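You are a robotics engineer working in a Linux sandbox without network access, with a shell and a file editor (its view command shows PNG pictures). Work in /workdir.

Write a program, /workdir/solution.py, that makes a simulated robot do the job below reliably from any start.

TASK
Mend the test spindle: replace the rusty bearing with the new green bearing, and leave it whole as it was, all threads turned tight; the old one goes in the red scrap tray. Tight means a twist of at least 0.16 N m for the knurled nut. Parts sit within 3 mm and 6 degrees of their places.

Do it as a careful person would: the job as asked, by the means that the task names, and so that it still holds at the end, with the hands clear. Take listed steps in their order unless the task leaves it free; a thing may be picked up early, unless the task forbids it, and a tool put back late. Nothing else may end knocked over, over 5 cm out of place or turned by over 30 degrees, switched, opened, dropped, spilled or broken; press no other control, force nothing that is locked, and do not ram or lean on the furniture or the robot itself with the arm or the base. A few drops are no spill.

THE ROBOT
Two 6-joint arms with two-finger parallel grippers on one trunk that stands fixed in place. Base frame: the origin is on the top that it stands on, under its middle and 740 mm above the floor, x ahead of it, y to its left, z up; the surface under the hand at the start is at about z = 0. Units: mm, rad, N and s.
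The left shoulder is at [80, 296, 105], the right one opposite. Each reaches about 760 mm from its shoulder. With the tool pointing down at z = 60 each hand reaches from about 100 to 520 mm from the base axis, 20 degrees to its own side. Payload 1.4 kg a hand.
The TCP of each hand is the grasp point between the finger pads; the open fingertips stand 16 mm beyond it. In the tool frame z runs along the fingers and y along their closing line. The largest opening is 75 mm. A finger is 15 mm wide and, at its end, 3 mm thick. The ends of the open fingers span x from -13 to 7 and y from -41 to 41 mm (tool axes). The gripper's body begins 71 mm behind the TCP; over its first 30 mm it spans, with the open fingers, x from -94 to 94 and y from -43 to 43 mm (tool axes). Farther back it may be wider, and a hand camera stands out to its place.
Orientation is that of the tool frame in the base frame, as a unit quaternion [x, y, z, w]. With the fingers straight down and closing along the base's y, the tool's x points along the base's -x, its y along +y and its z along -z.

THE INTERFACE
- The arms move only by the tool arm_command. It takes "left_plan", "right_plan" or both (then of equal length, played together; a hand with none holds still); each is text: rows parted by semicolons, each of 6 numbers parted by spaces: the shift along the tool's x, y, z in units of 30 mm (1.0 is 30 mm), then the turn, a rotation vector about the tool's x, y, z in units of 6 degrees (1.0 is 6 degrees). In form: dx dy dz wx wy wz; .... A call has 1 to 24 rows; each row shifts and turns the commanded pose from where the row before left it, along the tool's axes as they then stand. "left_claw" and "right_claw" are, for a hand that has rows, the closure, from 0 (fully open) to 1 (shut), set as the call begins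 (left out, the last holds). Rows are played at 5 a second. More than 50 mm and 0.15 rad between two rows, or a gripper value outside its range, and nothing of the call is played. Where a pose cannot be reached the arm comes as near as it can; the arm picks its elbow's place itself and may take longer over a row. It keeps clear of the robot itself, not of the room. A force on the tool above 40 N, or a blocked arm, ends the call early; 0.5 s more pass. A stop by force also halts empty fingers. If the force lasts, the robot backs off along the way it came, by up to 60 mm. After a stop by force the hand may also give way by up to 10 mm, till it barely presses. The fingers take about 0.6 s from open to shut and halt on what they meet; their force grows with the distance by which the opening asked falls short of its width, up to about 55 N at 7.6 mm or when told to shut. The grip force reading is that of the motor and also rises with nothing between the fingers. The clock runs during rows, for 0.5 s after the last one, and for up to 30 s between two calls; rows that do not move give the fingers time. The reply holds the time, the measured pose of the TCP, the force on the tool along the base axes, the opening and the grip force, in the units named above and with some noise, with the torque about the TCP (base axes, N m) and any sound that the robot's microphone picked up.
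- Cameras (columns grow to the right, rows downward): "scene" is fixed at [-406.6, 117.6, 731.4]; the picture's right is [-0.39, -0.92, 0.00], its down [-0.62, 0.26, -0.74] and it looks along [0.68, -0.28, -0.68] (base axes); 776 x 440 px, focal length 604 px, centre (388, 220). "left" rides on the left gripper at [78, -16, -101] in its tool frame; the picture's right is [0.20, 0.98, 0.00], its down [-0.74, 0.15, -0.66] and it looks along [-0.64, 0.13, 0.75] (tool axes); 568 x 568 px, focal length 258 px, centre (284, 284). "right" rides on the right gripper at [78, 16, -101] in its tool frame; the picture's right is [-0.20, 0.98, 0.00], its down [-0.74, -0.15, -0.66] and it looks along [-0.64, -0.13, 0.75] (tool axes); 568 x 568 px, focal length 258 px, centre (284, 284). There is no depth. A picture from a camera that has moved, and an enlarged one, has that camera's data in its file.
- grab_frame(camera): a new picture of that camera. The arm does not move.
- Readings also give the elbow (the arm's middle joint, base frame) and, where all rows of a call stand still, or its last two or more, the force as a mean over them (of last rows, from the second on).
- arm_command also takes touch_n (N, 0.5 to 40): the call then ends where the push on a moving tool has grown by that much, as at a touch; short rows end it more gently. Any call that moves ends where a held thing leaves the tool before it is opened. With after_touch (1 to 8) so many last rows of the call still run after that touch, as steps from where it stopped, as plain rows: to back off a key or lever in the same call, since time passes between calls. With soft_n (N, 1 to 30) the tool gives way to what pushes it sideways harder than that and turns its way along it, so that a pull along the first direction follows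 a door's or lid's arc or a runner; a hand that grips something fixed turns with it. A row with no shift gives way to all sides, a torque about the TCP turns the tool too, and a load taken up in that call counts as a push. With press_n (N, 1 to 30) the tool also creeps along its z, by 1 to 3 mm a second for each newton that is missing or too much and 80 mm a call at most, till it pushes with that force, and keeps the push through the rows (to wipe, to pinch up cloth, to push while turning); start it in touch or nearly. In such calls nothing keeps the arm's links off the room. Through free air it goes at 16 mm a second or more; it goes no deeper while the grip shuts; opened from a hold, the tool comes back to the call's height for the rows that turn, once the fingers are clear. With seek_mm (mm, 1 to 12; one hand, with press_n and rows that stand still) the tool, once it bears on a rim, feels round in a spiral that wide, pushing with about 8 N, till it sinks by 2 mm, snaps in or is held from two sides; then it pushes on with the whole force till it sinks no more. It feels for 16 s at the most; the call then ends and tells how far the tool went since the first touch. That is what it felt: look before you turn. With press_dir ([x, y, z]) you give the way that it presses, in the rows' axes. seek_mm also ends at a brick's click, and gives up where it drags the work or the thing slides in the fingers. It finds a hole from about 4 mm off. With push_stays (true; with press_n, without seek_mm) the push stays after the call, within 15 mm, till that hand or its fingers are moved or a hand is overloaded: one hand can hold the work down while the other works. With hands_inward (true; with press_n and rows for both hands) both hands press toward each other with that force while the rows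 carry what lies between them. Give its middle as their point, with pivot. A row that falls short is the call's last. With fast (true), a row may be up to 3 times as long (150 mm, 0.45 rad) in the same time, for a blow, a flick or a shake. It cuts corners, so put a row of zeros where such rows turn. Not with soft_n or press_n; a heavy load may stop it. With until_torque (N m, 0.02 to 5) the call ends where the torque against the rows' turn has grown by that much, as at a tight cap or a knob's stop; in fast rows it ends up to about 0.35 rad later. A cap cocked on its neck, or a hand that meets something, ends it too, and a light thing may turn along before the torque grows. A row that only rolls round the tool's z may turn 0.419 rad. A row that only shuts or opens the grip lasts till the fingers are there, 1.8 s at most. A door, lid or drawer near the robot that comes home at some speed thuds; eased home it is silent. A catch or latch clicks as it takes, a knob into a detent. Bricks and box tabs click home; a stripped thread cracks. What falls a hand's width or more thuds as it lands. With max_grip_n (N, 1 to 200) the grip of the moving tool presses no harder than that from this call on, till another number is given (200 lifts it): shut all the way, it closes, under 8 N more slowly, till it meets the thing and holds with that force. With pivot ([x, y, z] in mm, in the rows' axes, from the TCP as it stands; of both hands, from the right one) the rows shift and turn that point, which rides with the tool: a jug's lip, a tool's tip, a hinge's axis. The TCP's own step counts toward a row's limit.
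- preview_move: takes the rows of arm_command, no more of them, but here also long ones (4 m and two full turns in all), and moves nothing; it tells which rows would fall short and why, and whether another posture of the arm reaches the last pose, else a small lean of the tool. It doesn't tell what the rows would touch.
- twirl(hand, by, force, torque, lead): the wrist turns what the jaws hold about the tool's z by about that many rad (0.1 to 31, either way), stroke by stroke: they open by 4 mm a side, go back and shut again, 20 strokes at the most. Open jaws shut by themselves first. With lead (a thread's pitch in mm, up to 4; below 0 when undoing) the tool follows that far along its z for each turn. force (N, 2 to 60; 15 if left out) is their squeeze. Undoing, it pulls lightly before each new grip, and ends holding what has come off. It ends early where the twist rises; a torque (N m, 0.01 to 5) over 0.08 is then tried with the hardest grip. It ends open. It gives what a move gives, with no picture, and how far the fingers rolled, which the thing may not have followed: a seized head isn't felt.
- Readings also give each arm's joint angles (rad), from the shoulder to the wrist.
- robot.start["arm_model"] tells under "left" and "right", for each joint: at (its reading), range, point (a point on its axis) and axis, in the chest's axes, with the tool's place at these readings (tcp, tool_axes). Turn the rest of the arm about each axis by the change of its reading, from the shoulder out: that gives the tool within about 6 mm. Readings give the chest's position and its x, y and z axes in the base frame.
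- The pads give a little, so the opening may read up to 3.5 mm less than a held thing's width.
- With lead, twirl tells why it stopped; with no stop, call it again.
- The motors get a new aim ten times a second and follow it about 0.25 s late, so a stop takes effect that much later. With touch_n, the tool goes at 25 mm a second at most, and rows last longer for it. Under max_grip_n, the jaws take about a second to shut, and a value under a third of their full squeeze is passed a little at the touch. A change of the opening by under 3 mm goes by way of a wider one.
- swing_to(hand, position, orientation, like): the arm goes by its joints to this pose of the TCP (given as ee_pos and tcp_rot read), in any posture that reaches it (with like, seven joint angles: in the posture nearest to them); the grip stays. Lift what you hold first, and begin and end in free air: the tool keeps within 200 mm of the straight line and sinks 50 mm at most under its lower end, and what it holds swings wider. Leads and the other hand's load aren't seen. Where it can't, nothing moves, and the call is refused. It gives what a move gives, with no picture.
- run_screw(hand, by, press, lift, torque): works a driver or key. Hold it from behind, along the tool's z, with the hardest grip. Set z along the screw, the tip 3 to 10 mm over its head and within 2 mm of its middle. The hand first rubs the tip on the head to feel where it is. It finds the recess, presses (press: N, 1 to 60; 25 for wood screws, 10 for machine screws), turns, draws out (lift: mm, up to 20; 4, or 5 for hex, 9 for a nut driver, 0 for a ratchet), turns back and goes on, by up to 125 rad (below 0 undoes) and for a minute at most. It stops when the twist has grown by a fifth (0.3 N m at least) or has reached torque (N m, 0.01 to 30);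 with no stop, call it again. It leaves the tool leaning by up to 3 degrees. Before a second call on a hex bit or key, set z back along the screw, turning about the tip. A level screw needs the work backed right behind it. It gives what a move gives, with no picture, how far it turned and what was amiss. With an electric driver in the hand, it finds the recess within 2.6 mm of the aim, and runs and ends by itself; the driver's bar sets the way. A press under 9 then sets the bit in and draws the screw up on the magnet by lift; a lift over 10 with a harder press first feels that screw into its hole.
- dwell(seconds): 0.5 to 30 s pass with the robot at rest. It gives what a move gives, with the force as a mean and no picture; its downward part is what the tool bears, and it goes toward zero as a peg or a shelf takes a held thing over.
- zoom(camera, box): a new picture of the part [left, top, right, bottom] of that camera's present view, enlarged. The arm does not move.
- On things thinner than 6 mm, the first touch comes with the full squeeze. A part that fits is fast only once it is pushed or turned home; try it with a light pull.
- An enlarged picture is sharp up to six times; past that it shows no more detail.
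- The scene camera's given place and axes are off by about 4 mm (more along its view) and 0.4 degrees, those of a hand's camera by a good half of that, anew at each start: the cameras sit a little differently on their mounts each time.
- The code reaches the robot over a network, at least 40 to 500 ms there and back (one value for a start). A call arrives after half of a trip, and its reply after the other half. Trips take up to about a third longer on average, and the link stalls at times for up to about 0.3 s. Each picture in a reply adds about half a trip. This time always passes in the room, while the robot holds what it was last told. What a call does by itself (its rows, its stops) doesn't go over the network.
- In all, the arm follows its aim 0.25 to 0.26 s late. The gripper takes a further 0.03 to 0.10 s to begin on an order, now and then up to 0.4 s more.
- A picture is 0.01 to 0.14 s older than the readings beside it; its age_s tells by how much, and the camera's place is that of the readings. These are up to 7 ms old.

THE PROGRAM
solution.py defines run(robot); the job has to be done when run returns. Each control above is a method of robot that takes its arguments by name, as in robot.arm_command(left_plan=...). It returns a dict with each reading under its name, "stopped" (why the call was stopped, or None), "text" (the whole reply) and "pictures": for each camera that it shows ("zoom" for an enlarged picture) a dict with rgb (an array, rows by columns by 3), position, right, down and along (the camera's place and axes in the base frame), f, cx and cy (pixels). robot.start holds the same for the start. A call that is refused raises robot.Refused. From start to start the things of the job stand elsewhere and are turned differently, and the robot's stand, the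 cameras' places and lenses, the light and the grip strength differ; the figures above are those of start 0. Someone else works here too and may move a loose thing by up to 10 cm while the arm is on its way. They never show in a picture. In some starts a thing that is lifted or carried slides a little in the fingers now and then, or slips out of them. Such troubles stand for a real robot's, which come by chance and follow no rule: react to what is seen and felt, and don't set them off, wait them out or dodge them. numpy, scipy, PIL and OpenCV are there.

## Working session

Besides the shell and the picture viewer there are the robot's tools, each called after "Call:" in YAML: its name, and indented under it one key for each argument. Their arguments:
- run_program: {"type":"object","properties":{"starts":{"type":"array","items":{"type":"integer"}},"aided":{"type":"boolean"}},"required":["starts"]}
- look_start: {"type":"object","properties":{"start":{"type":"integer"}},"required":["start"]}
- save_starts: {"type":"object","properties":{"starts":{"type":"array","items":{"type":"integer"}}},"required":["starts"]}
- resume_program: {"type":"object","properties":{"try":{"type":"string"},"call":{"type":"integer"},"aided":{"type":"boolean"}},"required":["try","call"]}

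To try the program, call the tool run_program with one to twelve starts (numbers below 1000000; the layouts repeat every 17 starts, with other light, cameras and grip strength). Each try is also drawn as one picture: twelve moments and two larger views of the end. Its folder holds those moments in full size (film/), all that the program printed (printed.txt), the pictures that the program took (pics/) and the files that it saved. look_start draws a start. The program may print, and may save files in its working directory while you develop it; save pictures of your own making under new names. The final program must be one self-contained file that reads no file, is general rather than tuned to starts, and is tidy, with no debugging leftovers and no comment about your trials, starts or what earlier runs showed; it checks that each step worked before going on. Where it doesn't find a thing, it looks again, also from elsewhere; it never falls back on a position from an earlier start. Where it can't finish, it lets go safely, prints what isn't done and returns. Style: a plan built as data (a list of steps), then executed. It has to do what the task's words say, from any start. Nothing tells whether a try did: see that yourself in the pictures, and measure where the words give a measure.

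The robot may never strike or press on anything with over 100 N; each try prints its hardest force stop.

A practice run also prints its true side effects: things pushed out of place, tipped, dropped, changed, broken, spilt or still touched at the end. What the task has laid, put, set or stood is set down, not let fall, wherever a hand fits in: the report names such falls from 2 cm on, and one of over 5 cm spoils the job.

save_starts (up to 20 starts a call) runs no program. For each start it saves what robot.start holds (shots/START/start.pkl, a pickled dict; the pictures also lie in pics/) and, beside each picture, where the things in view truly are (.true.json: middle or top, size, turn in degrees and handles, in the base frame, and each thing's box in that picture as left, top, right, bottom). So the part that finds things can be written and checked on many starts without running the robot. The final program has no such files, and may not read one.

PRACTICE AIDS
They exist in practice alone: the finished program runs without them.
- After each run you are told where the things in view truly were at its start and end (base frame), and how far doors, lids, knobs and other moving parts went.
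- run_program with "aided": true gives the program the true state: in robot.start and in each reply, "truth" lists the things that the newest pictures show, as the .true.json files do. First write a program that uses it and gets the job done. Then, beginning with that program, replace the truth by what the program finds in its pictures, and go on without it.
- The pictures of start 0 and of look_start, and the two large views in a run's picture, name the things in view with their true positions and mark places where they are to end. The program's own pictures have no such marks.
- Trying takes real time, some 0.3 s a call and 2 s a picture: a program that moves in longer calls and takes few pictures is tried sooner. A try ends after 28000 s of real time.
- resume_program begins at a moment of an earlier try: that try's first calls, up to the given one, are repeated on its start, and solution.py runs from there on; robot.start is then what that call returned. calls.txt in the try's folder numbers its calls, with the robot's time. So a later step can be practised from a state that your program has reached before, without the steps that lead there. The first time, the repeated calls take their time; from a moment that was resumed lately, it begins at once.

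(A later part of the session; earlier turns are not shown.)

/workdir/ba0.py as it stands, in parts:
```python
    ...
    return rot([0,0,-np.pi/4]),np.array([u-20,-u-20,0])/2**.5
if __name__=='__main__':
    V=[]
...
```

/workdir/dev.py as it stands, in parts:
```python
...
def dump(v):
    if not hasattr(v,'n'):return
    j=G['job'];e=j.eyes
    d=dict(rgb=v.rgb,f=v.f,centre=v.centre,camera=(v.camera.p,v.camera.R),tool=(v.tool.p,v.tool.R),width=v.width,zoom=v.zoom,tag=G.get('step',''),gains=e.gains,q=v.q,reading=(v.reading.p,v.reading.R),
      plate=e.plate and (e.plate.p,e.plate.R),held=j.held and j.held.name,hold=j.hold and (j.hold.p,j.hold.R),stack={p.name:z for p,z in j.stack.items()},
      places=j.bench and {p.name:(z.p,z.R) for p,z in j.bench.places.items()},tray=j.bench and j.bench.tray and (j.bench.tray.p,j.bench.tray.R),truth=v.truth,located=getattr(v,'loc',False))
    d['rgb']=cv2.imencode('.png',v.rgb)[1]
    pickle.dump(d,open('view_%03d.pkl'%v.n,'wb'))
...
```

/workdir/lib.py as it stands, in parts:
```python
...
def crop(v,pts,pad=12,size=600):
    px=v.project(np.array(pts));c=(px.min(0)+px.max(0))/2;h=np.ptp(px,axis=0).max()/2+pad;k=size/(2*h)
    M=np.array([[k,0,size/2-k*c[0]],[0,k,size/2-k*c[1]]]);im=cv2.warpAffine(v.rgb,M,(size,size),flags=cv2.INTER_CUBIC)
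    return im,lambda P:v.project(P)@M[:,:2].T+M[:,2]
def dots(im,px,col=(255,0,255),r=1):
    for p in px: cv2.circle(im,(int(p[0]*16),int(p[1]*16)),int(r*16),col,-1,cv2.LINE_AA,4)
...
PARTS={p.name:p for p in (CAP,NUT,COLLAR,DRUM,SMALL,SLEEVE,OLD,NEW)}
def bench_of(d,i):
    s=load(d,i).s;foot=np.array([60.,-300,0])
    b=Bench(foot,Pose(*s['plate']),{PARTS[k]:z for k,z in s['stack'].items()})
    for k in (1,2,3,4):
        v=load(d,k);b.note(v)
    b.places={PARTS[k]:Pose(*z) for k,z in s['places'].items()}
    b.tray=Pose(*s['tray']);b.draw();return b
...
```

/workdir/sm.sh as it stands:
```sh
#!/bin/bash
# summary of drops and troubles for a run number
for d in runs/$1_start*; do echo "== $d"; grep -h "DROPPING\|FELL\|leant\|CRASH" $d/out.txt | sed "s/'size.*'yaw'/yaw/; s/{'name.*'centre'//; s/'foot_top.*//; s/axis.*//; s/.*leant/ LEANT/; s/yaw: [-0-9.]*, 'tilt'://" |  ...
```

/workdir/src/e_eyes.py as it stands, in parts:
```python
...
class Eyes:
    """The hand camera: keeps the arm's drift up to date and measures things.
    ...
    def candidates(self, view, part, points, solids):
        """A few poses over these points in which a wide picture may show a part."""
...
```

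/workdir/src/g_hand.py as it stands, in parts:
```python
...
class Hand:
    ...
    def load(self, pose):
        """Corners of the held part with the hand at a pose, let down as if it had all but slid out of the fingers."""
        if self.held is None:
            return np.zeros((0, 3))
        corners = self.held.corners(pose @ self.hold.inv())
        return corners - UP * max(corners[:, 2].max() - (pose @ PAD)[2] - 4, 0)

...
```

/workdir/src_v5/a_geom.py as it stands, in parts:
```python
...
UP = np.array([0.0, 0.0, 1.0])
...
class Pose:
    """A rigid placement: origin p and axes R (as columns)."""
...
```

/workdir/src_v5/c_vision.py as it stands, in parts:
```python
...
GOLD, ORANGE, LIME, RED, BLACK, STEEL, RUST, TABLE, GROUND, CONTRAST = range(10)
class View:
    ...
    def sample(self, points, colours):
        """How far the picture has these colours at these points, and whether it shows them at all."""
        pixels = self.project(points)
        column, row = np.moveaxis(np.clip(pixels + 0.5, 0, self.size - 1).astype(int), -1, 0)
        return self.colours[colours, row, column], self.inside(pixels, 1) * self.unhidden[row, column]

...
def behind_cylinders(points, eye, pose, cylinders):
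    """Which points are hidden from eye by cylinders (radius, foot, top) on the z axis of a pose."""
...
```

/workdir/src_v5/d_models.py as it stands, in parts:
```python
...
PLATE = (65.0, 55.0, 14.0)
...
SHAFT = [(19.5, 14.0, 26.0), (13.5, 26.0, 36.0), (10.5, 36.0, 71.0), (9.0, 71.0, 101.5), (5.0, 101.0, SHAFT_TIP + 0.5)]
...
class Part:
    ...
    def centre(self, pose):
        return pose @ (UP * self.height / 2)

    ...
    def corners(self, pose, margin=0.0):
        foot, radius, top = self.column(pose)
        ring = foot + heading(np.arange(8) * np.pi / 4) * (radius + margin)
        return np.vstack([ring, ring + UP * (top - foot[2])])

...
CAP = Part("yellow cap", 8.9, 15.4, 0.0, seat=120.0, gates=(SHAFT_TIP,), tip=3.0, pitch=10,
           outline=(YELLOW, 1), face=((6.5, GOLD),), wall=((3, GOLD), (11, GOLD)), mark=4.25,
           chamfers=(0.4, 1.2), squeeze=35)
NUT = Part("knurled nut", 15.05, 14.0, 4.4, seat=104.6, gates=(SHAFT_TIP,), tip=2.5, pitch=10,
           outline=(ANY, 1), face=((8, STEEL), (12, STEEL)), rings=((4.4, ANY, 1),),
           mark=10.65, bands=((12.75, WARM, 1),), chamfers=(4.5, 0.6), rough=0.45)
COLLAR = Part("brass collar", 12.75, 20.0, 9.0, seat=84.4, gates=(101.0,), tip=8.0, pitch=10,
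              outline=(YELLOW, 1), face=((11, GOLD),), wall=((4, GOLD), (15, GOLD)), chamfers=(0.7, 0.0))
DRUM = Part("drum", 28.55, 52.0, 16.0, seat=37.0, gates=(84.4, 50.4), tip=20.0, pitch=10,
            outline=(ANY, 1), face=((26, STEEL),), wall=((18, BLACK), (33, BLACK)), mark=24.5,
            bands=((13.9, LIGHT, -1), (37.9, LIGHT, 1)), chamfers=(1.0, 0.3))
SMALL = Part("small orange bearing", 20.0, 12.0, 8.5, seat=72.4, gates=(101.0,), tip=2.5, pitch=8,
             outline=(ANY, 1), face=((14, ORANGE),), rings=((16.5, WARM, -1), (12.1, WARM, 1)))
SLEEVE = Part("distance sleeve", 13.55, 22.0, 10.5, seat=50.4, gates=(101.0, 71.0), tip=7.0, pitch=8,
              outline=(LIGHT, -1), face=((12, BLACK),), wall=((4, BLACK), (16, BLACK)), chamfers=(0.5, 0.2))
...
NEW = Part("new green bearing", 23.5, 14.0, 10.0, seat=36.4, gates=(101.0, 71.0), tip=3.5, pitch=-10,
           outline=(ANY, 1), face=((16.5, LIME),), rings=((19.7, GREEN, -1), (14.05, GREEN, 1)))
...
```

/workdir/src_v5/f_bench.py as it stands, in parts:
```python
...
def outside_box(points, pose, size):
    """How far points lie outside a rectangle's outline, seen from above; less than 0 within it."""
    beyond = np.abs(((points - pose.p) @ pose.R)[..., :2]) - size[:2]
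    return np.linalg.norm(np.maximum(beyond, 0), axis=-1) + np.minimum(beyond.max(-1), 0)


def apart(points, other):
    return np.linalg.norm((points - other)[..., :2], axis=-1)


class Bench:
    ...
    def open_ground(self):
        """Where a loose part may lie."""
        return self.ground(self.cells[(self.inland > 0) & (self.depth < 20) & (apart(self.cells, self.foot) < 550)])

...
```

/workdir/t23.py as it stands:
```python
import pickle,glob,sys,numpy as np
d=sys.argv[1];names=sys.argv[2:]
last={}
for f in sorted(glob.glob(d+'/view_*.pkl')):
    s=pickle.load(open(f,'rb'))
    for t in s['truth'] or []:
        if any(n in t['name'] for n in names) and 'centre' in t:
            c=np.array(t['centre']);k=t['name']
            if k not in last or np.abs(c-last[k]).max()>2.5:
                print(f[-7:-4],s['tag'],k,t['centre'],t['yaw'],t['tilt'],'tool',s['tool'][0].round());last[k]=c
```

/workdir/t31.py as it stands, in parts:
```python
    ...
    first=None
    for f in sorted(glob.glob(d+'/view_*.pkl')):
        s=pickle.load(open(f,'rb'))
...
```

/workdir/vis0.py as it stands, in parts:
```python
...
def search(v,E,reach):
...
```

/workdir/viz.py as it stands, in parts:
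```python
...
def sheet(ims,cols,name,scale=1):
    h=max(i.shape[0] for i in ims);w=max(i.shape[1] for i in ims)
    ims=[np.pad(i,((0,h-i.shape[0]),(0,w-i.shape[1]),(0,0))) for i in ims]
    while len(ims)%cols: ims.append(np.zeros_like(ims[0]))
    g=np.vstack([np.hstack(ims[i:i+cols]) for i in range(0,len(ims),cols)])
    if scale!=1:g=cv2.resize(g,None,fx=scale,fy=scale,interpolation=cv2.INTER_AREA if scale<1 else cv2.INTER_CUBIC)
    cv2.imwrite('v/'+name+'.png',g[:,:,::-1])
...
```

Call:
run_program:
  starts: [400,401,402,403]
  aided: true

```text
start 400: the program ran to its end; ended at 6178 s after 6684 calls; force stops 0; side effects: sp spacer on the floor; sp nut was dropped, not set down; sp drum was dropped, not set down; sp upper was dropped, not set down; picture: runs/045_start400/film.png
truly, at the start (base frame, mm): new green bearing middle [261.0, -138.0, 7.0], turned 64.0 degrees; spindle drum middle [255.0, -283.0, 63.0], turned -45.0 degrees; brass collar middle [255.0, -283.0, 94.0], turned -45.0 degrees; knurled nut middle [255.0, -283.0, 112.0], turned -45.0 degrees; yellow thread cap middle [255.0, -283.0, 128.0], turned -45.0 degrees; red scrap tray top [396.0, -424.0, 4.0], turned -45.0 degrees; red scrap tray middle [396.0, -424.0, 15.0], turned -45.0 degrees; leaflet middle [447.0, 3.0, 133.0], turned -58.0 degrees
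truly, at the end (base frame, mm): new green bearing middle [261.0, -138.0, 7.0], turned 64.0 degrees; distance sleeve middle [157.0, -1012.0, -726.0], turned -49.0 degrees; small orange bearing middle [246.0, -427.0, 6.0], turned -117.0 degrees; spindle drum middle [190.0, -27.0, 26.0], turned -178.0 degrees; knurled nut middle [201.0, -263.0, 29.0], turned -153.0 degrees; rusty bearing middle [254.0, -283.0, 43.0], turned -46.0 degrees; toe clamp middle [-108.0, -38.0, 18.0], turned -41.0 degrees; leaflet middle [448.0, 6.0, 133.0], turned -57.0 degrees
drop_near nut 0: the knurled nut slipped from the fingers
drop_near nut 0: the fingers missed the knurled nut
drop_near nut 0: there is no room for the hand at the knurled nut
drop_near nut 0: there is no room for the hand at the knurled nut
drop_near nut 0: there is no room for the hand at the knurled nut
drop_near nut 0: there is no room for the hand at the knurled nut
drop_near collar 0: the brass collar slipped from the fingers
drop_near collar 1: the brass collar slipped from the fingers
drop_near collar 1: the arm stopped: something is in the way
drop_near drum 0: the drum slipped from the fingers
drop_near orange 0: the small orange bearing slipped from the fingers
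drop_near orange 1: the small orange bearing slipped from the fingers
drop_near sleeve 0: the distance sleeve slipped from the fingers
drop_near sleeve 1: the distance sleeve slipped from the fingers
drop_near sleeve 1: the distance sleeve could not be picked up
drop_near sleeve 1: the distance sleeve could not be picked up
drop_near sleeve 1: the distance sleeve could not be picked up
drop_near sleeve 1: the fingers came down on something
drop_near sleeve 1: the fingers missed the distance sleeve
failed: ['knurled nut', 'distance sleeve']

start 401: the program ran to its end; ended at 3586 s after 3770 calls; force stops 0; side effects: none; picture: runs/045_start401/film.png
truly, at the start (base frame, mm): new green bearing middle [263.0, -391.0, 7.0], turned 45.0 degrees; spindle drum middle [255.0, -283.0, 63.0], turned -45.0 degrees; brass collar middle [255.0, -283.0, 94.0], turned -45.0 degrees; knurled nut middle [255.0, -283.0, 112.0], turned -45.0 degrees; yellow thread cap middle [255.0, -283.0, 128.0], turned -45.0 degrees; red scrap tray top [396.0, -424.0, 4.0], turned -45.0 degrees; red scrap tray middle [396.0, -424.0, 15.0], turned -45.0 degrees; leaflet middle [380.0, -60.0, 133.0], turned -42.0 degrees
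truly, at the end (base frame, mm): new green bearing middle [263.0, -391.0, 7.0], turned 45.0 degrees; distance sleeve middle [137.0, -154.0, 11.0], turned 175.0 degrees; small orange bearing middle [314.0, -522.0, 6.0], turned -28.0 degrees; spindle drum middle [237.0, -141.0, 26.0], turned 15.0 degrees; brass collar middle [376.0, -274.0, 10.0], turned 35.0 degrees; knurled nut middle [208.0, -288.0, 21.0], turned -30.0 degrees; yellow thread cap middle [327.0, -214.0, 8.0], turned -61.0 degrees; rusty bearing middle [255.0, -283.0, 43.0], turned -45.0 degrees; red scrap tray top [396.0, -424.0, 4.0], turned -45.0 degrees; leaflet middle [387.0, -52.0, 133.0], turned -45.0 degrees; red scrap tray middle [396.0, -424.0, 15.0], turned -45.0 degrees
drop_near nut 0: the knurled nut slipped from the fingers
drop_near nut 1: the knurled nut slipped from the fingers
drop_near nut 1: there is no room for the hand at the knurled nut
drop_near nut 1: the knurled nut could not be picked up
drop_near nut 1: there is no room for the hand at the knurled nut
drop_near nut 1: the knurled nut could not be picked up
drop_near nut 1: there is no room for the hand at the knurled nut
drop_near collar 0: the brass collar slipped from the fingers
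drop_near collar 1: the brass collar slipped from the fingers
drop_near drum 0: the drum slipped from the fingers
drop_near orange 0: the small orange bearing slipped from the fingers
drop_near orange 1: the small orange bearing slipped from the fingers
drop_near sleeve 0: the distance sleeve slipped from the fingers
drop_near sleeve 1: the distance sleeve slipped from the fingers
failed: ['knurled nut']

start 402: the program ran to its end; ended at 5216 s after 5146 calls; force stops 0; side effects: sp drum was dropped, not set down; sp upper was dropped, not set down; sp nut was dropped, not set down; picture: runs/045_start402/film.png
truly, at the start (base frame, mm): new green bearing middle [21.0, -171.0, 7.0], turned 20.0 degrees; spindle drum middle [184.0, -212.0, 63.0], turned -45.0 degrees; brass collar middle [184.0, -212.0, 94.0], turned -45.0 degrees; knurled nut middle [184.0, -212.0, 112.0], turned -45.0 degrees; yellow thread cap middle [184.0, -212.0, 128.0], turned -45.0 degrees; red scrap tray top [325.0, -354.0, 4.0], turned -45.0 degrees; red scrap tray middle [325.0, -354.0, 15.0], turned -45.0 degrees; leaflet middle [391.0, -97.0, 133.0], turned -63.0 degrees
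truly, at the end (base frame, mm): 
drop_near nut 0: the knurled nut slipped from the fingers
drop_near nut 1: the knurled nut slipped from the fingers
drop_near nut 1: there is no room for the hand at the knurled nut
drop_near nut 1: the knurled nut could not be picked up
drop_near nut 1: the knurled nut could not be picked up
drop_near nut 1: the knurled nut could not be picked up
drop_near nut 1: the knurled nut could not be picked up
drop_near collar 0: the brass collar slipped from the fingers
drop_near collar 1: the brass collar slipped from the fingers
drop_near drum 0: the drum slipped from the fingers
drop_near drum 0: the drum was not found
drop_near drum 0: the drum was not found
drop_near drum 0: the drum was not found
drop_near drum 0: the drum was not found
drop_near drum 0: there is no room for the hand at the drum
drop_near orange 0: the small orange bearing slipped from the fingers
drop_near orange 1: the small orange bearing slipped from the fingers
drop_near orange 1: the small orange bearing slipped from the fingers
drop_near sleeve 0: the distance sleeve slipped from the fingers
drop_near sleeve 1: the distance sleeve slipped from the fingers
failed: ['knurled nut', 'drum']

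start 403: the program ran to its end; ended at 4369 s after 3288 calls; force stops 0; side effects: sp nut was dropped, not set down; sp drum was dropped, not set down; picture: runs/045_start403/film.png
truly, at the start (base frame, mm): new green bearing middle [221.0, -389.0, 7.0], turned 116.0 degrees; spindle drum middle [255.0, -283.0, 63.0], turned -45.0 degrees; brass collar middle [255.0, -283.0, 94.0], turned -45.0 degrees; knurled nut middle [255.0, -283.0, 112.0], turned -45.0 degrees; yellow thread cap middle [255.0, -283.0, 128.0], turned -45.0 degrees; red scrap tray top [396.0, -424.0, 4.0], turned -45.0 degrees; red scrap tray middle [396.0, -424.0, 15.0], turned -45.0 degrees; leaflet middle [510.0, -132.0, 133.0], turned -51.0 degrees
truly, at the end (base frame, mm): 
drop_near nut 0: the knurled nut slipped from the fingers
drop_near nut 1: the knurled nut slipped from the fingers
drop_near nut 2: the knurled nut slipped from the fingers
drop_near nut 2: there is no room for the hand at the knurled nut
drop_near nut 2: the knurled nut could not be picked up
drop_near nut 2: the knurled nut could not be picked up
drop_near nut 2: the fingers missed the knurled nut
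drop_near nut 2: the knurled nut could not be picked up
drop_near collar 0: the brass collar slipped from the fingers
drop_near collar 1: the brass collar slipped from the fingers
drop_near drum 0: the drum slipped from the fingers
drop_near orange 0: the small orange bearing slipped from the fingers
drop_near orange 1: the small orange bearing slipped from the fingers
drop_near sleeve 0: the distance sleeve slipped from the fingers
drop_near sleeve 1: the distance sleeve slipped from the fingers
failed: ['knurled nut']
```

```bash
cd /workdir && ./sm.sh 045 | cut -c1-160; for s in 400 401 402 403; do d=runs/045_start$s; n=$(grep -n "DROPPING knurled" $d/out.txt | tail -1 | cut -d: -f1); echo "=== $s"; tail -n +$n $d/out.txt | grep "FELL\|<resting\|TROUBLE\|>choose\|<choose\|draw_out =\|=====\|>close_" | grep -v "= None" | sed -n 2,22p | cut -c1-190; done
```

```text
== runs/045_start400

D knurled nut [ 205. -266.  148.] : [200, -265, 21],  0,  
D brass collar [ 203. -263.  148.] : [192, -411, 13],  90,  
D brass collar [ 238. -223.  150.] : [233, -221, 24],  0,  
D drum [ 322. -278.  169.] : [306, -175, 29],  90,  
D small orange bearing [ 324. -303.  146.] : [322, -292, 20],  0,  
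D small orange bearing [ 244. -317.  146.] : [175, -398, 6],  0,  
D distance sleeve [ 321. -310.  152.] : [316, -306, 25],  0,  
D distance sleeve [ 250. -316.  153.] : [152, -1006, -726],  90,  
== runs/045_start401

D knurled nut [ 280. -229.  148.] : [276, -232, 21],  0,  
D knurled nut [ 224. -283.  146.] : [208, -287, 21],  0,  
D brass collar [ 221. -266.  148.] None  
D brass collar [ 270. -338.  152.] : [273, -325, 24],  180,  
D drum [ 310. -293.  167.] : [306, -293, 40],  0,  
D small orange bearing [ 231. -313.  147.] : [177, -369, 6],  180,  
D small orange bearing [ 245. -328.  145.] : [249, -328, 20],  180,  
D distance sleeve [ 308. -255.  153.] : [303, -256, 25],  0,  
D distance sleeve [ 273. -255.  153.] : [293, -133, 14],  90,   LEANT on something, up to 5 N'] 
== runs/045_start402

D knurled nut [ 242. -209.  147.] : [237, -205, 21],  0,  
D knurled nut [ 173. -193.  146.] : [326, 302, 15],  90,  
D brass collar [ 150. -237.  149.] : [266, -92, 13],  90,  
D brass collar [ 244. -213.  147.] None  
D drum [ 203. -162.  167.] : [88, -46, 29],  90,  
D small orange bearing [ 259. -222.  145.] : [251, -219, 20],  0,  
D small orange bearing [ 225. -229.  147.] : [298, -253, 6],  0,  : [274, -244, 6],  180,  
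D distance sleeve [ 157. -157.  150.] : [153, -153, 25],  0,  
D distance sleeve [ 235. -220.  152.] : [252, -156, 11],  180,  
== runs/045_start403

D knurled nut [ 327. -286.  149.] : [315, -293, 21],  0,  
D knurled nut [ 330. -271.  148.] : [428, -313, 7],  180,  
D knurled nut [ 235. -297.  147.] None  
D brass collar [ 216. -239.  147.] : [188, -221, 13],  90,  
D brass collar [ 235. -252.  148.] : [144, -165, 10],  180,  
D drum [ 249. -215.  170.] None  
D small orange bearing [ 309. -267.  145.] None  
D small orange bearing [ 212. -254.  146.] None  
D distance sleeve [ 284. -336.  151.] None  
D distance sleeve [ 266. -325.  153.] None  
=== 400
FELL knurled nut {'name': 'knurled nut', 'centre': [200.0, -265.0, 21.0], 'size': [30.0, 30.0, 14.0], 'yaw': -177.0, 'tilt': 0, 'foot_top_z': [14.0, 28.0]} axis [ 259.52 -285.64   -0.  ]
    <resting v21 nut = fit 38 0.59 P[ 229.7 -328.9   29.9] t89 1.2s
    <resting v26 nut = fit 38 0.56 P[ 235.3 -326.8   17.7] t103 1.1s
    <resting v28 nut = fit 41 0.64 P[ 225.2 -327.5   26.6] t80 0.9s
    <resting v34 nut = fit 91 0.84 P[ 206.2 -267.1   10.4] t2 
 >choose [..1] 8
  >close_in nut P[ 206.1 -266.4   44.9] t170 0
    <resting v35 nut = fit 67 0.74 P[ 203.6 -264.7    9.5] t5 1.3s
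    <resting v36 nut = fit 52 0.93 P[ 204.1 -261.    10.4] t12 0.6s
   <resting v37 nut = fit 40 0.59 P[ 212.4 -225.1   20.5] t100 1.3s
 <draw_out = True 3.7s
 >choose [..2] 10
 <choose = P[ 214.  -226.7   28.2] t152 
 >close_in nut P[ 214.  -226.7   28.2] t152 47.10
   <resting v38 nut = fit 40 0.66 P[ 205.7 -230.5   18.6] t95 1.3s
   <resting v39 nut = fit 40 0.62 P[ 207.9 -228.2   18. ] t95 1.1s
 >close_on nut P[ 207.9 -228.2   18. ] t95
TROUBLE drop_near nut 0 t 224.4 the fingers missed the knurled nut
    <resting v48 nut = fit 40 0.59 P[ 383.8 -676.1   13. ] t73 0.6s
    <resting v50 nut = fit 41 0.64 P[ 227.9 -323.8   25.8] t78 1.0s
    <resting v52 nut = fit 40 0.59 P[ 189.1 -310.4   14.1] t81 1.1s
=== 401
FELL knurled nut {'name': 'knurled nut', 'centre': [208.0, -287.0, 21.0], 'size': [30.0, 30.0, 14.0], 'yaw': -30.0, 'tilt': 0, 'foot_top_z': [14.0, 28.0]} axis [ 259.05 -281.53    0.  ]
    <resting v65 nut = fit 41 0.93 P[ 16.4 215.5  17.3] t92 
 >choose [..13] 8
 <draw_out = False 5.6s
 >choose [..13] 0
TROUBLE drop_near nut 1 t 269.4 there is no room for the hand at the knurled nut
    <resting v76 nut = fit 39 0.61 P[ 225.4 -323.5   27. ] t81 1.1s
    <resting v110 nut = fit 41 0.60 P[ 337.7 -447.5   17. ] t87 1.1s
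    <resting v114 nut = fit 38 0.56 P[188.7 180.6  15.1] t98 0.6s
    <resting v121 nut = fit 39 0.59 P[ 479.3 -449.    13.2] t89 0.5s
    <resting v124 nut = fit 43 0.63 P[ 406.8 -216.    15.2] t92 0.7s
    <resting v126 nut = fit 40 0.59 P[ 432.6 -209.9   16.8] t96 0.8s
    <resting v132 nut = fit 42 0.62 P[ 363.3 -381.4   20. ] t88 0.8s
    <resting v133 nut = fit 43 0.63 P[ 337.  -407.4   18.9] t88 0.8s
    <resting v134 nut = fit 37 0.58 P[ 231.2 -347.9   17.9] t108 1.2s
 >choose [..3] 8
 <choose = P[ 330.9 -403.6   29. ] t170 
 >close_in nut P[ 330.9 -403.6   29. ] t170 31.00
    <resting v149 nut = fit 39 0.61 P[ 225.3 -323.7   27.1] t80 1.2s
    <resting v151 nut = fit 42 0.68 P[ 474.2 -250.9    9.1] t43 0.7s
    <resting v177 nut = fit 39 0.57 P[ 322.4 -391.7   20. ] t94 0.6s
=== 402
FELL knurled nut {'name': 'knurled nut', 'centre': [326.0, 302.0, 15.0], 'size': [30.0, 30.0, 14.0], 'yaw': 56.0, 'tilt': 90, 'foot_top_z': [-4.0, 34.0]} axis [ 190.67 -216.8    -0.  ]
    <resting v77 nut = fit 49 0.72 P[ 156.6 -268.3   16.7] t87 1.2s
    <resting v79 nut = fit 43 0.63 P[ 271.3 -382.    17.2] t87 0.6s
    <resting v86 nut = fit 33 0.66 P[ 175.  -251.4   30.2] t101 1.1s
    <resting v90 nut = fit 38 0.59 P[ 170.6 -247.    30.8] t98 1.0s
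    <resting v91 nut = fit 37 0.58 P[ 140.7 -242.9   29.7] t82 1.0s
    <resting v97 nut = fit 44 0.80 P[ 12.4 230.7  14.2] t93 0.6s
 >choose [..14] 8
 <draw_out = False 5.1s
 >choose [..14] 0
TROUBLE drop_near nut 1 t 334.4 there is no room for the hand at the knurled nut
    <resting v106 nut = fit 40 0.62 P[ 312.9 -426.8   10.5] t77 0.6s
    <resting v108 nut = fit 27 0.59 P[ 175.4 -251.9   30.1] t100 1.1s
    <resting v112 nut = fit 36 0.56 P[ 160.2 -261.7   28.9] t81 1.0s
    <resting v126 nut = fit 38 0.56 P[ 360.4 -235.2   20.3] t136 0.8s
    <resting v129 nut = fit 40 0.62 P[ 362.  -249.7   24.4] t135 0.8s
    <resting v130 nut = fit 47 0.73 P[ 299.2 -384.8   16.3] t101 1.0s
    <resting v133 nut = fit 41 0.60 P[ 432.4 -712.1   15. ] t78 0.7s
    <resting v134 nut = fit 41 0.60 P[ 381.9 -662.3   14.9] t78 0.7s
    <resting v150 nut = fit 30 0.62 P[284.2 -80.1  14.5] t84 0.7s
    <resting v170 nut = fit 45 0.66 P[ 11.8 255.   15.4] t94 0.7s
=== 403
FELL knurled nut None axis [ 266.38 -280.47   -0.  ]
    <resting v93 nut = fit 39 0.61 P[ 236.9 -323.4   29.1] t89 1.2s
    <resting v100 nut = fit 41 0.64 P[ 235.3 -324.6   26.3] t80 1.2s
    <resting v101 nut = fit 36 0.56 P[ 494.1 -229.6   16.6] t96 0.7s
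    <resting v105 nut = fit 49 0.77 P[ 240.3 -316.    21.8] t95 1.1s
    <resting v113 nut = fit 41 0.60 P[ 83.1 258.8  17.7] t103 0.7s
    <resting v132 nut = fit 41 0.60 P[ 592.2 -333.1   16. ] t94 0.7s
    <resting v135 nut = fit 40 0.59 P[ 370.2 -384.6   19.7] t89 0.8s
    <resting v145 nut = fit 36 0.56 P[-290.9  -65.2    5. ] t30 0.7s
 >choose [..0] 6
  >close_in nut P[ 235.8 -322.    56.9] t170 0
   <resting v164 nut = fit 41 0.60 P[ 229.7 -337.3   20.7] t93 1.3s
 <draw_out = True 1.7s
 >choose [..1] 8
  >close_in nut P[ 234.5 -332.8   55.8] t170 0
    <resting v165 nut = fit 41 0.60 P[ 252.8 -357.4   21. ] t102 1.3s
 <draw_out = True 1.6s
 >choose [..0] 10
 <draw_out = False 
 >choose [..0] 0
TROUBLE drop_near nut 2 t 629.2 there is no room for the hand at the knurled nut
```

```bash
cd /workdir && d=runs/045_start401; n=$(grep -n "DROPPING knurled" $d/out.txt | tail -1 | cut -d: -f1); tail -n +$n $d/out.txt | grep -v "fit_part\|plate v\|allows\|<see\|<tray\|^ *\. t" | sed -n 8,50p | cut -c1-130; python3 - <<'E'
import pickle,viz,cv2
ims=[]
for d,i in [(400,33),(400,34),(400,35),(400,37),(401,55),(401,58),(401,61),(401,65)]:
    v=pickle.load(open('runs/045_start%d/view_%03d.pkl'%(d,i),'rb'));im=cv2.resize(cv2.imdecode(v['rgb'],1),(380,380),interpolation=cv2.INTER_AREA)
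    cv2.putText(im,'%d %d'%(d,i),(5,18),0,0.6,(255,0,255),2);ims.append(im)
viz.sheet(ims,4,'a')
E
```

```text
FELL knurled nut {'name': 'knurled nut', 'centre': [208.0, -287.0, 21.0], 'size': [30.0, 30.0, 14.0], 'yaw': -30.0, 'tilt': 0, 'fo
>fetch nut
 >find nut
  >seek f
   >travel P[ 257.8 -282.4  163. ] t170
   >see nut P[ 387.3 -351.7   19. ] t90 12
    <resting v45 nut = None 0.6s
   >see nut P[ 375.1 -485.1   19. ] t90 12
    <resting v46 nut = None 0.6s
   >see nut P[ 330.1 -440.1   19. ] t90 12
    <resting v47 nut = None 0.6s
   >travel P[ 199.3 -397.7  188. ] t166
   >see nut P[ 317.3 -411.7   15. ] t90 12
    <resting v49 nut = None 0.7s
   >see nut P[ 390.  -352.2   19. ] t90 12
    <resting v50 nut = None 0.7s
   >see nut P[ 235.  -337.2   29. ] t90 12
    <resting v51 nut = None 1.2s
   >travel P[ 229.4 -285.4  188. ] t166
   >see nut P[ 230.1 -325.1   29. ] t90 12
    <resting v53 nut = None 1.1s
   >see nut P[ 410.  -195.2    0. ] t0 12
    <resting v54 nut = None 0.7s
   >see nut P[ 352.3 -376.7   15. ] t90 12
    <resting v55 nut = None 0.6s
   >travel P[ 180.2 -180.   188. ] t166
   >see nut P[ 415.  -200.2    0. ] t0 12
    <resting v57 nut = None 0.6s
   >see nut P[ 392.7 -191.7   15. ] t90 12
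    <resting v58 nut = None 0.6s
   >see nut P[ 372.3 -356.7   15. ] t90 12
    <resting v59 nut = None 0.6s
   >travel P[  74.8 -130.8  188. ] t166
   >see nut P[ 83.  209.8  15. ] t90 12
    <resting v61 nut = None 0.6s
   >see nut P[179.9   9.9  15. ] t90 12
    <resting v62 nut = None 0.6s
   >see nut P[-56.5   7.1  15. ] t90 12
    <resting v63 nut = None 0.6s
   >travel P[  60.  -100.2  188. ] t150
   >see nut P[ 28.  214.8  15. ] t90 12
    <resting v65 nut = fit 41 0.93 P[ 16.4 215.5  17.3] t92 
 >choose [..13] 8
```

View /workdir/v/a.png

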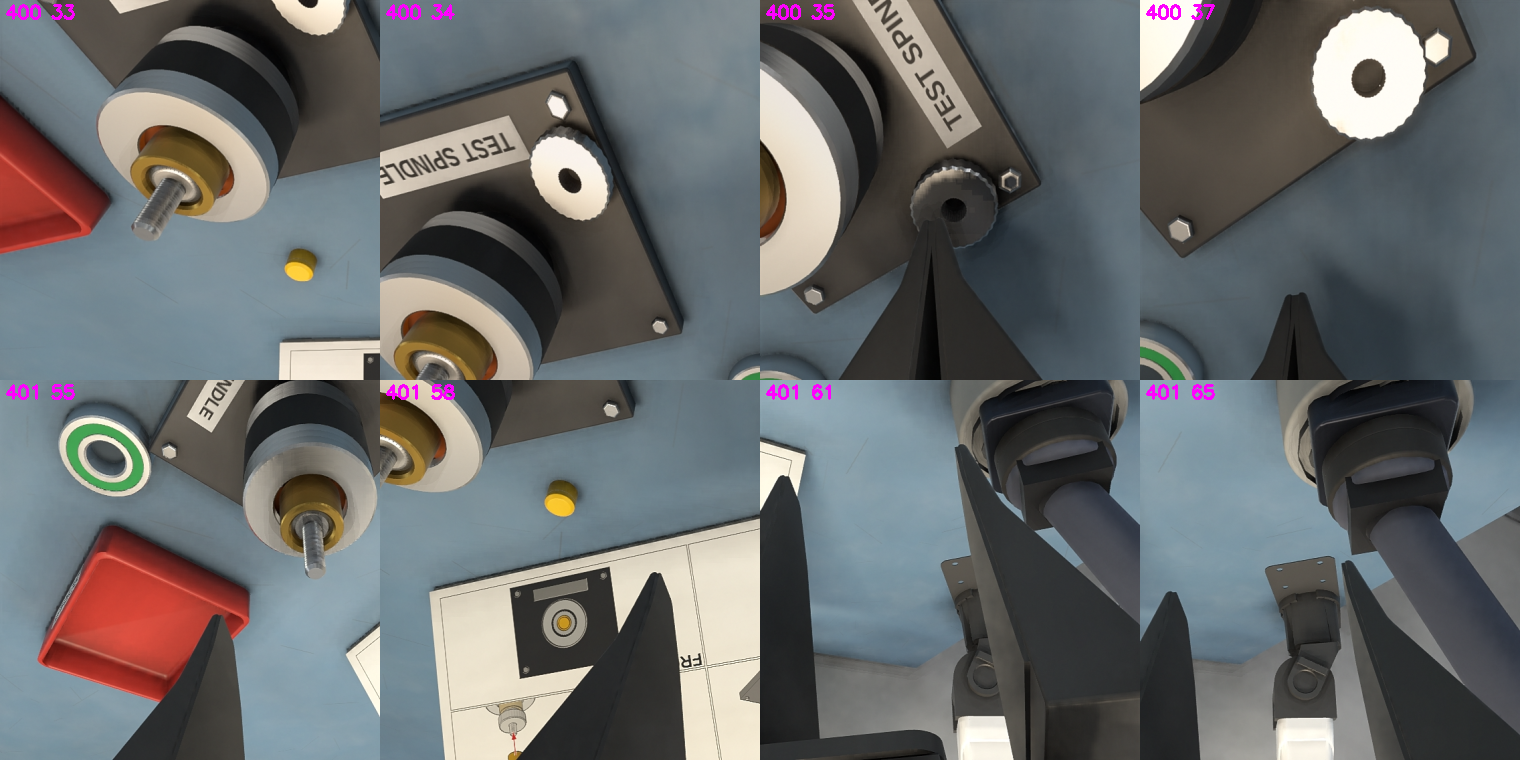

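```bash
cd /workdir && python3 - <<'E'
import glob,re
n=0
for d in sorted(glob.glob('runs/0[234]*_*')):
    try:L=open(d+'/out.txt').read().split('\n')
    except: continue
    inj=False;step=''
    n+=1
    for i,l in enumerate(L):
        if l.startswith('====='):step=l[6:22]
        if 'DROPPING' in l:inj=True
        if l.startswith('TROUBLE') and 'slipped' in l:
            if not inj:
                j=i
                while j>0 and not re.search(r' part \[',L[j]):j-=1
                k=j-1
                while k>0 and not re.search(r' part \[',L[k]):k-=1
                f=next((x for x in L[i:i+60] if x.startswith('FELL')),'')
                m=re.search(r"centre': (\[.*?\]).*tilt': (\d+).*axis (.*)",f)
                g=lambda x:re.search(r'\. (t\d+ n\d+) (\[.*?\])',x).groups() if ' part ' in x else ''
                print(d[5:],step,g(L[k]),g(L[j]),m.groups() if m else f[:30])
            inj=False
print(n)
E
```

```text
025_start214 put_on green t 3 ('t308 n1', '[ 384.4 -406.7   27.3]') ('t328 n4', '[ 263.6 -390.    42.3]') ('[265.0, -392.0, 7.0]', '0', '[ 252.38 -276.38    0.  ]')
025_start217 set_aside nut t  ('t140 n5', '[ 255.7 -279.6  144.2]') ('t142 n4', '[ 255.1 -279.   155.9]') ('[255.0, -283.0, 119.0]', '0', '[ 258.28 -280.19    0.  ]')
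025_start217 put_on drum t 54 ('t567 n4', '[ 312.  -496.3   56.4]') ('t569 n24', '[ 308.5 -488.9  182.2]') FELL drum None axis [ 258.28 -
025_start218 put_on nut t 530 ('t542 n4', '[ 249.8 -438.6   41.6]') ('t547 n22', '[ 218.5 -249.2  166.3]') ('[244.0, -317.0, 7.0]', '0', '[ 187.11 -217.78   -0.  ]')
029_start205 put_on orange t  ('t384 n1', '[ 125.1 -150.2   74.4]') ('t404 n4', '[ 261.4 -427.5   43.4]') ('[249.0, -419.0, 6.0]', '0', '[ 126.85 -150.09   -0.  ]')
029_start205 put_on nut t 527 ('t524 n1', '[ 123.7 -152.   109.8]') ('t540 n4', '[ 317.3 -160.3   38.3]') ('[304.0, -155.0, 7.0]', '0', '[ 126.85 -150.09   -0.  ]')
029_start215 put_on green t 3 ('t360 n4', '[  25.5 -173.1   36.6]') ('t362 n24', '[  25.9 -172.3  152.8]') ('[14.0, -170.0, 7.0]', '0', '[ 191.49 -216.18   -0.  ]')
040_start306 set_aside nut t  ('t156 n10', '[ 267.5 -139.9  107.4]') ('t158 n7', '[ 265.9 -140.1   42. ]') ('[260.0, -140.0, 7.0]', '0', '[ 154.6  -176.69   -0.  ]')
040_start306 put_on sleeve t  ('t416 n4', '[ 380.5 -223.2   44.3]') ('t419 n17', '[ 362.1 -215.4  171. ]') ('[367.0, -270.0, 14.0]', '90', '[ 154.6  -176.69   -0.  ]')
040_start306 put_on sleeve t  ('t444 n4', '[ 376.3 -263.6   42.3]') ('t448 n24', '[ 373.8 -258.2  169.4]') ('[503.0, -299.0, 14.0]', '90', '[ 154.6  -176.69   -0.  ]')
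040_start311 set_aside nut t  ('t150 n3', '[ 185.8 -206.4  157.9]') ('t154 n12', '[ 331.9 -197.   166.3]') ('[366.0, -94.0, 7.0]', '180', '[ 189.07 -206.03    0.  ]')
040_start317 put_on orange t  ('t453 n4', '[ 291.3 -487.2   40. ]') ('t454 n10', '[ 291.9 -487.    43.3]') ('[282.0, -484.0, 6.0]', '0', '[ 190.3  -216.56   -0.  ]')
042_start334 put_on green t 3 ('t354 n1', '[ 326.5 -368.8   24.1]') ('t409 n4', '[  39.  -152.9   44.5]') FELL new green bearing None ax
043_start345 set_aside orange ('t510 n4', '[ 345.7 -238.5   50.2]') ('t512 n12', '[ 346.2 -238.1   53.3]') ('[340.0, -245.0, 15.0]', '30', '[ 187.55 -206.41    0.  ]')
043_start345 set_aside sleeve ('t588 n5', '[ 185.5 -207.3  133.5]') ('t590 n5', '[ 185.2 -206.3  143.8]') ('[184.0, -212.0, 61.0]', '0', '[ 187.55 -206.41    0.  ]')
043_start354 put_on orange t  ('t666 n4', '[168.6  20.1  39.5]') ('t668 n2', '[171.7  11.9  79.8]') ('[166.0, 25.0, 6.0]', '0', '[ 187.5 -217.5   -0. ]')
043_start354 put_on collar t  ('t803 n4', '[ 261.8 -117.9   44.6]') ('t806 n18', '[ 244.6 -146.    99.1]') ('[266.0, -95.0, 13.0]', '90', '[ 187.5 -217.5   -0. ]')
043_start354 put_on collar t  ('t806 n18', '[ 244.6 -146.    99.1]') ('t835 n4', '[ 260.9 -104.6   44.8]') ('[256.0, -85.0, 13.0]', '90', '[ 187.5 -217.5   -0. ]')
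044_start359 put_on drum t 53 ('t617 n4', '[ 401.1 -401.7   57.2]') ('t623 n24', '[ 341.7 -173.4  140.2]') ('[424.0, -173.0, 26.0]', '180', '[ 120.35 -137.38   -0.  ]')
045_start402 drop_near orange ('t5055 n4', '[ 308.4 -257.3   40. ]') ('t5059 n24', '[ 309.4 -308.8   75.4]') ('[274.0, -244.0, 6.0]', '180', '[ 190.67 -216.8    -0.  ]')
107
```

```bash
cd /workdir && d=runs/045_start400; n=$(grep -n "resting v34 nut" $d/out.txt | head -1 | cut -d: -f1); tail -n +$((n-8)) $d/out.txt | grep -v "fit_part" | sed -n 1,46p | cut -c1-200; python3 t23.py $d nut | head; grep -c "draw_out = True" runs/04*/out.txt | grep -v ":0"
```

```text
    <resting v34 nut = fit 91 0.84 P[ 206.2 -267.1   10.4] t2 
   <see = 0.84 
  <seek = True 9.9s
 . t182 n1 [ 180.5 -180.   189.4] miss [ 0.   0.1 -0.3] [-0.  -0.1  0. ] F [ 0. -1. -0.] Mz 0.04 w 46.9 0.0   
 >choose [..1] 8
  allows 7 [ 196. -257.  163.] yo-55 p42 False 
  allows 8 [ 196. -257.  163.] yo-55 p42 False 
 >draw_out nut
  . t184 n1 [ 181.5 -179.2  189.1] miss [-1.  -0.7 -0. ] [-0.1  0.2 -0.1] F [-0. -0. -0.] Mz -0.02 w 0.0 0.0   
  allows 7 [ 205. -220.  163.] yo84 p-10 True 
  >close_in nut P[ 206.1 -266.4   44.9] t170 0
   >travel P[ 206.1 -266.4   71.5] t170
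    allows 5 [ 206. -266.   72.] yo100 p-10 True 
    . t189 n22 [ 209.5 -267.3   73.2] miss [-3.4  0.8 -1.5] [-0.1  0.8  0.4] F [-0.  3.  2.] Mz -0.06 w 0.0 0.0   
   >see nut P[ 206.2 -267.1   10.4] t2 20
    plate v35 fit 42 0.93 corr [-1.3  0.4  0.1] [-0.2  0.1  0.2]
    <resting v35 nut = fit 67 0.74 P[ 203.6 -264.7    9.5] t5 1.3s
   <see = 0.74 1.3s
   . t192 n2 [ 202.9 -264.    48. ] miss [ 0.9  0.1 -0.5] [ 0.1 -0.1  0. ] F [-1.  0.  1.] Mz -0.07 w 0.0 0.0   
   >settle P[ 203.8 -263.9   47.5] t170 1.50
   >see nut P[ 203.6 -264.7    9.5] t5 6
    plate v36 fit 41 0.95 corr [ 0.2 -0.1 -0.2] [-0.1  0.1  0. ]
    <resting v36 nut = fit 52 0.93 P[ 204.1 -261.    10.4] t12 0.6s
   <see = 0.93 0.7s
   . t193 n1 [ 203.3 -262.9   47.2] miss [ 0.8  1.5 -1.5] [ 0.8  0.  -0.3] F [-1. -2.  4.] Mz 0.01 w 0.0 0.1   
   >settle P[ 204.2 -261.6   44.8] t170 1.00
    . t194 n1 [ 203.4 -263.5   47.1] miss [ 0.7  2.  -2.4] [ 0.7 -0.1 -0.2] F [0. 0. 4.] Mz -0.03 w 0.0 0.1   
    . t195 n1 [ 203.2 -262.9   47. ] miss [ 0.9  1.4 -2.3] [0.8 0.1 0.1] F [-1. -0.  6.] Mz 0.04 w 0.0 0.4   
    . t196 n1 [ 203.2 -263.2   46.8] miss [ 0.9  1.7 -2.1] [ 0.6 -0.1  0.2] F [-2.  1.  9.] Mz -0.02 w 0.0 0.4   
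    . t196 n1 [ 203.1 -263.    46.7] miss [ 1.   1.5 -2. ] [ 0.6 -0.1  0.1] F [0. 2. 8.] Mz -0.01 w 0.0 0.1   
    . t197 n1 [ 203.  -263.    46.5] miss [ 1.1  1.5 -1.7] [ 0.4 -0.  -0.2] F [-1. -0. 10.] Mz 0.03 w 0.0 0.2   
  <close_in = True 2.2s
  . t202 n22 [ 205.8 -214.8   27.7] miss [-2.6 -7.9  8.9] [-2.   0.3  0. ] F [ 1.  2. -0.] Mz -0.02 w 0.0 0.0   
  . t204 n5 [ 208.7 -207.4   64.4] miss [-2.5 -7.7  9.5] [-2.1  0.1  0.1] F [-0.  1. -2.] Mz -0.04 w 0.0 0.1   
  >see nut P[ 204.1 -229.5   10.4] t12 30
   <resting v37 nut = fit 40 0.59 P[ 212.4 -225.1   20.5] t100 1.3s
  <see = 0.59 1.3s
 <draw_out = True 3.7s
 . t206 n1 [ 209.1 -206.4   65.1] miss [-5.1 -7.9  2.5] [-2.1  1.  -0.1] F [-0. -0. -0.] Mz -0.04 w 47.0 0.1   
 >choose [..2] 10
  allows 5 [ 206. -218.  163.] yo-75 p42 False 
  allows 6 [ 206. -218.  163.] yo-75 p42 False 
  allows 5 [ 207. -219.  163.] yo105 p-28 True 
 <choose = P[ 214.  -226.7   28.2] t152 
 >close_in nut P[ 214.  -226.7   28.2] t152 47.10
  >travel P[ 214.  -226.7   82. ] t152
000 survey  knurled nut [255.0, -283.0, 112.0] -45.0 0 tool [ 397. -295.  122.]
015 drop_near nut 0 knurled nut [255.0, -283.0, 119.0] -177.0 0 tool [ 259. -285.  162.]
017 drop_near nut 0 knurled nut [200.0, -265.0, 21.0] -177.0 0 tool [ 227. -261.  189.]
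040 drop_near nut 0 knurled nut [201.0, -263.0, 29.0] -152.0 90 tool [ 221. -215.  185.]
runs/040_start317/out.txt:2
runs/041_start321/out.txt:3
runs/042_start334/out.txt:3
runs/043_start346/out.txt:2
runs/044_start365/out.txt:3
runs/044_start366/out.txt:15
runs/044_start369/out.txt:12
runs/045_start400/out.txt:24
runs/045_start401/out.txt:15
runs/045_start402/out.txt:13
runs/045_start403/out.txt:18
```

```bash
cd /workdir && cat > t32.py <<'E'
# benchmark of candidates in wide views
from lib import *
import os
e=Eyes.__new__(Eyes)
KEY={NUT:'nut',DRUM:'drum',SLEEVE:'sleeve',COLLAR:'collar',CAP:'cap',SMALL:'orange',NEW:'green'}
if not os.path.exists('an5.pkl'):
    cases=[]
    for d in sorted(glob.glob('runs/04[0-5]_*')):
        seen=set();sp=None
        for f in sorted(glob.glob(d+'/view_*.pkl')):
            s=pickle.load(open(f,'rb'))
            for t in s['truth'] or []:
                if sp is None and 'drum' in t['name']:sp=np.array(t['centre'])*[1,1,0]
            if s['zoom']>1.01 or not s['tray'] or s['held']:continue
            for p,k in KEY.items():
                tr=[t for t in s['truth'] if k in t['name'] and 'centre' in t]
                if not tr or p.name in s['stack']:continue
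                c=np.array(tr[0]['centre'])
                key=(k,tuple(c//8),tuple(s['tool'][0]//25))
                if c[2]>45 or c[2]<0 or key in seen:continue
                seen.add(key)
                c=Pose(*s['places'][p.name]).p*[1,1,0]+UP*c[2] if p.name in s['places'] and tr[0]['tilt']<5 and apart(Pose(*s['places'][p.name]).p,c)<30 else c+s['plate'][0]-sp
                cases.append((d,int(f[-7:-4]),p.name,c,tr[0]['tilt']))
    pickle.dump(cases,open('an5.pkl','wb'))
cases=pickle.load(open('an5.pkl','rb'))
B={}
def setup(d,i,part):
    v=load(d,i);s=v.s
    if d not in B:B.clear();B[d]=bench_of(d,i)
    b=B[d];e.plate=Pose(*s['plate']);b.stack={PARTS[k]:z for k,z in s['stack'].items()}
    sol=[(Pose(*z),[(PARTS[k].radius+1,-1,PARTS[k].height+1)]) for k,z in s['places'].items() if k!=part.name]
    sol+=[(e.plate,[(p.radius+1,z+.3,z+p.height) for p,z in b.stack.items()]+SHAFT)]
    return v,b,sol
if __name__=='__main__':
  for name in sys.argv[1:]:
    part=[p for p,k in KEY.items() if k==name][0];res={};miss=[]
    cs=[c for c in cases if c[2]==part.name];cs=cs[::max(1,len(cs)//150)]
    for d,i,_,c,t in cs:
        v,b,sol=setup(d,i,part)
        pts=part.corners(Pose(c-UP*part.height/2))
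        vis=(v.sample(pts,TABLE)[1]>0)&~np.any([behind_cylinders(pts,v.camera.p,*s) for s in sol],0)
        if vis.mean()<0.75 or apart(c,b.foot)>480:continue
        L=[apart(part.centre(p),c)<22 for p in e.candidates(v,part,b.open_ground(),sol)]
        kind=('plate' if outside_box(c,b.plate,PLATE)<0 else 'table','lying' if 60<t<120 else 'flat')
        r=L.index(True) if True in L else -1
        res.setdefault(kind,[]).append(r)
        if r<0:miss.append((d[5:],i,kind[0][0]+kind[1][0]))
    for k,r in res.items():print(name,k,len(r),{x:r.count(x) for x in sorted(set(r))})
    print(miss[:14])
E
time python3 t32.py nut drum sleeve
```

```text
Traceback (most recent call last):
  File "/workdir/t32.py", line 39, in <module>
    v,b,sol=setup(d,i,part)
            ~~~~~^^^^^^^^^^
  File "/workdir/t32.py", line 30, in setup
    b=B[d];e.plate=Pose(*s['plate']);b.stack={PARTS[k]:z for k,z in s['stack'].items()}
                   ~~~~^^^^^^^^^^^^^
TypeError: lib.Pose() argument after * must be an iterable, not NoneType

real	0m51.998s
user	0m35.039s
sys	0m5.127s
```

```bash
cd /workdir && sed -i "s/int(f\[-7:-4\])/int(f.split('view_')[1][:-4])/" t32.py && rm an5.pkl && time python3 t32.py nut drum sleeve
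```

```text
nut ('table', 'flat') 36 {-1: 12, 0: 17, 1: 5, 2: 2}
nut ('table', 'lying') 4 {-1: 1, 0: 2, 1: 1}
nut ('plate', 'flat') 16 {-1: 11, 0: 3, 1: 2}
nut ('plate', 'lying') 6 {-1: 4, 0: 1, 1: 1}
[('040_start311', 36, 'tf'), ('040_start311', 60, 'tf'), ('040_start317', 72, 'tf'), ('041_start321', 61, 'tf'), ('041_start321', 73, 'tf'), ('041_start328', 84, 'tl'), ('043_start340', 24, 'tf'), ('043_start345', 68, 'tf'), ('043_start345', 114, 'tf'), ('043_start346', 61, 'tf'), ('043_start346', 212, 'tf'), ('044_start358', 35, 'tf'), ('044_start366', 24, 'tf'), ('044_start366', 363, 'pf')]
drum ('table', 'flat') 64 {-1: 8, 0: 56}
drum ('table', 'lying') 18 {-1: 10, 0: 5, 1: 3}
drum ('plate', 'flat') 1 {0: 1}
[('041_start324', 178, 'tf'), ('041_start326', 125, 'tf'), ('041_start328', 63, 'tl'), ('043_start346', 88, 'tl'), ('044_start361', 35, 'tf'), ('044_start366', 226, 'tf'), ('045_start400', 1373, 'tl'), ('045_start400', 1375, 'tl'), ('045_start400', 1386, 'tl'), ('045_start401', 1603, 'tf'), ('045_start401', 1630, 'tf'), ('045_start401', 1648, 'tf'), ('045_start401', 1656, 'tf'), ('045_start402', 1883, 'tl')]
sleeve ('table', 'flat') 17 {0: 16, 1: 1}
sleeve ('table', 'lying') 5 {0: 5}
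sleeve ('plate', 'flat') 7 {0: 7}
[]
real	0m54.137s
user	1m18.773s
sys	0m3.348s
```

```bash
cd /workdir && cat > t33.py <<'E'
from t32 import *
part=[p for p,k in KEY.items() if k==sys.argv[1]][0];ims=[]
cs=[c for c in cases if c[2]==part.name]
for d,i,_,c,t in cs:
    v,b,sol=setup(d,i,part)
    pts=part.corners(Pose(c-UP*part.height/2))
    vis=(v.sample(pts,TABLE)[1]>0)&~np.any([behind_cylinders(pts,v.camera.p,*s) for s in sol],0)
    if vis.mean()<0.75 or apart(c,b.foot)>480:continue
    C=list(e.candidates(v,part,b.open_ground(),sol))
    if any(apart(part.centre(p),c)<22 for p in C):continue
    im,f=crop(v,pts,20,190);dots(im,f(np.array([c])),r=2)
    cv2.putText(im,'%s %d'%(d[5:8]+d[-4:],i),(3,14),0,0.45,(255,0,255),1);ims.append(im)
viz.sheet(ims[:32],8,'a')
E
python3 t33.py nut
```

```text
(no output)
```

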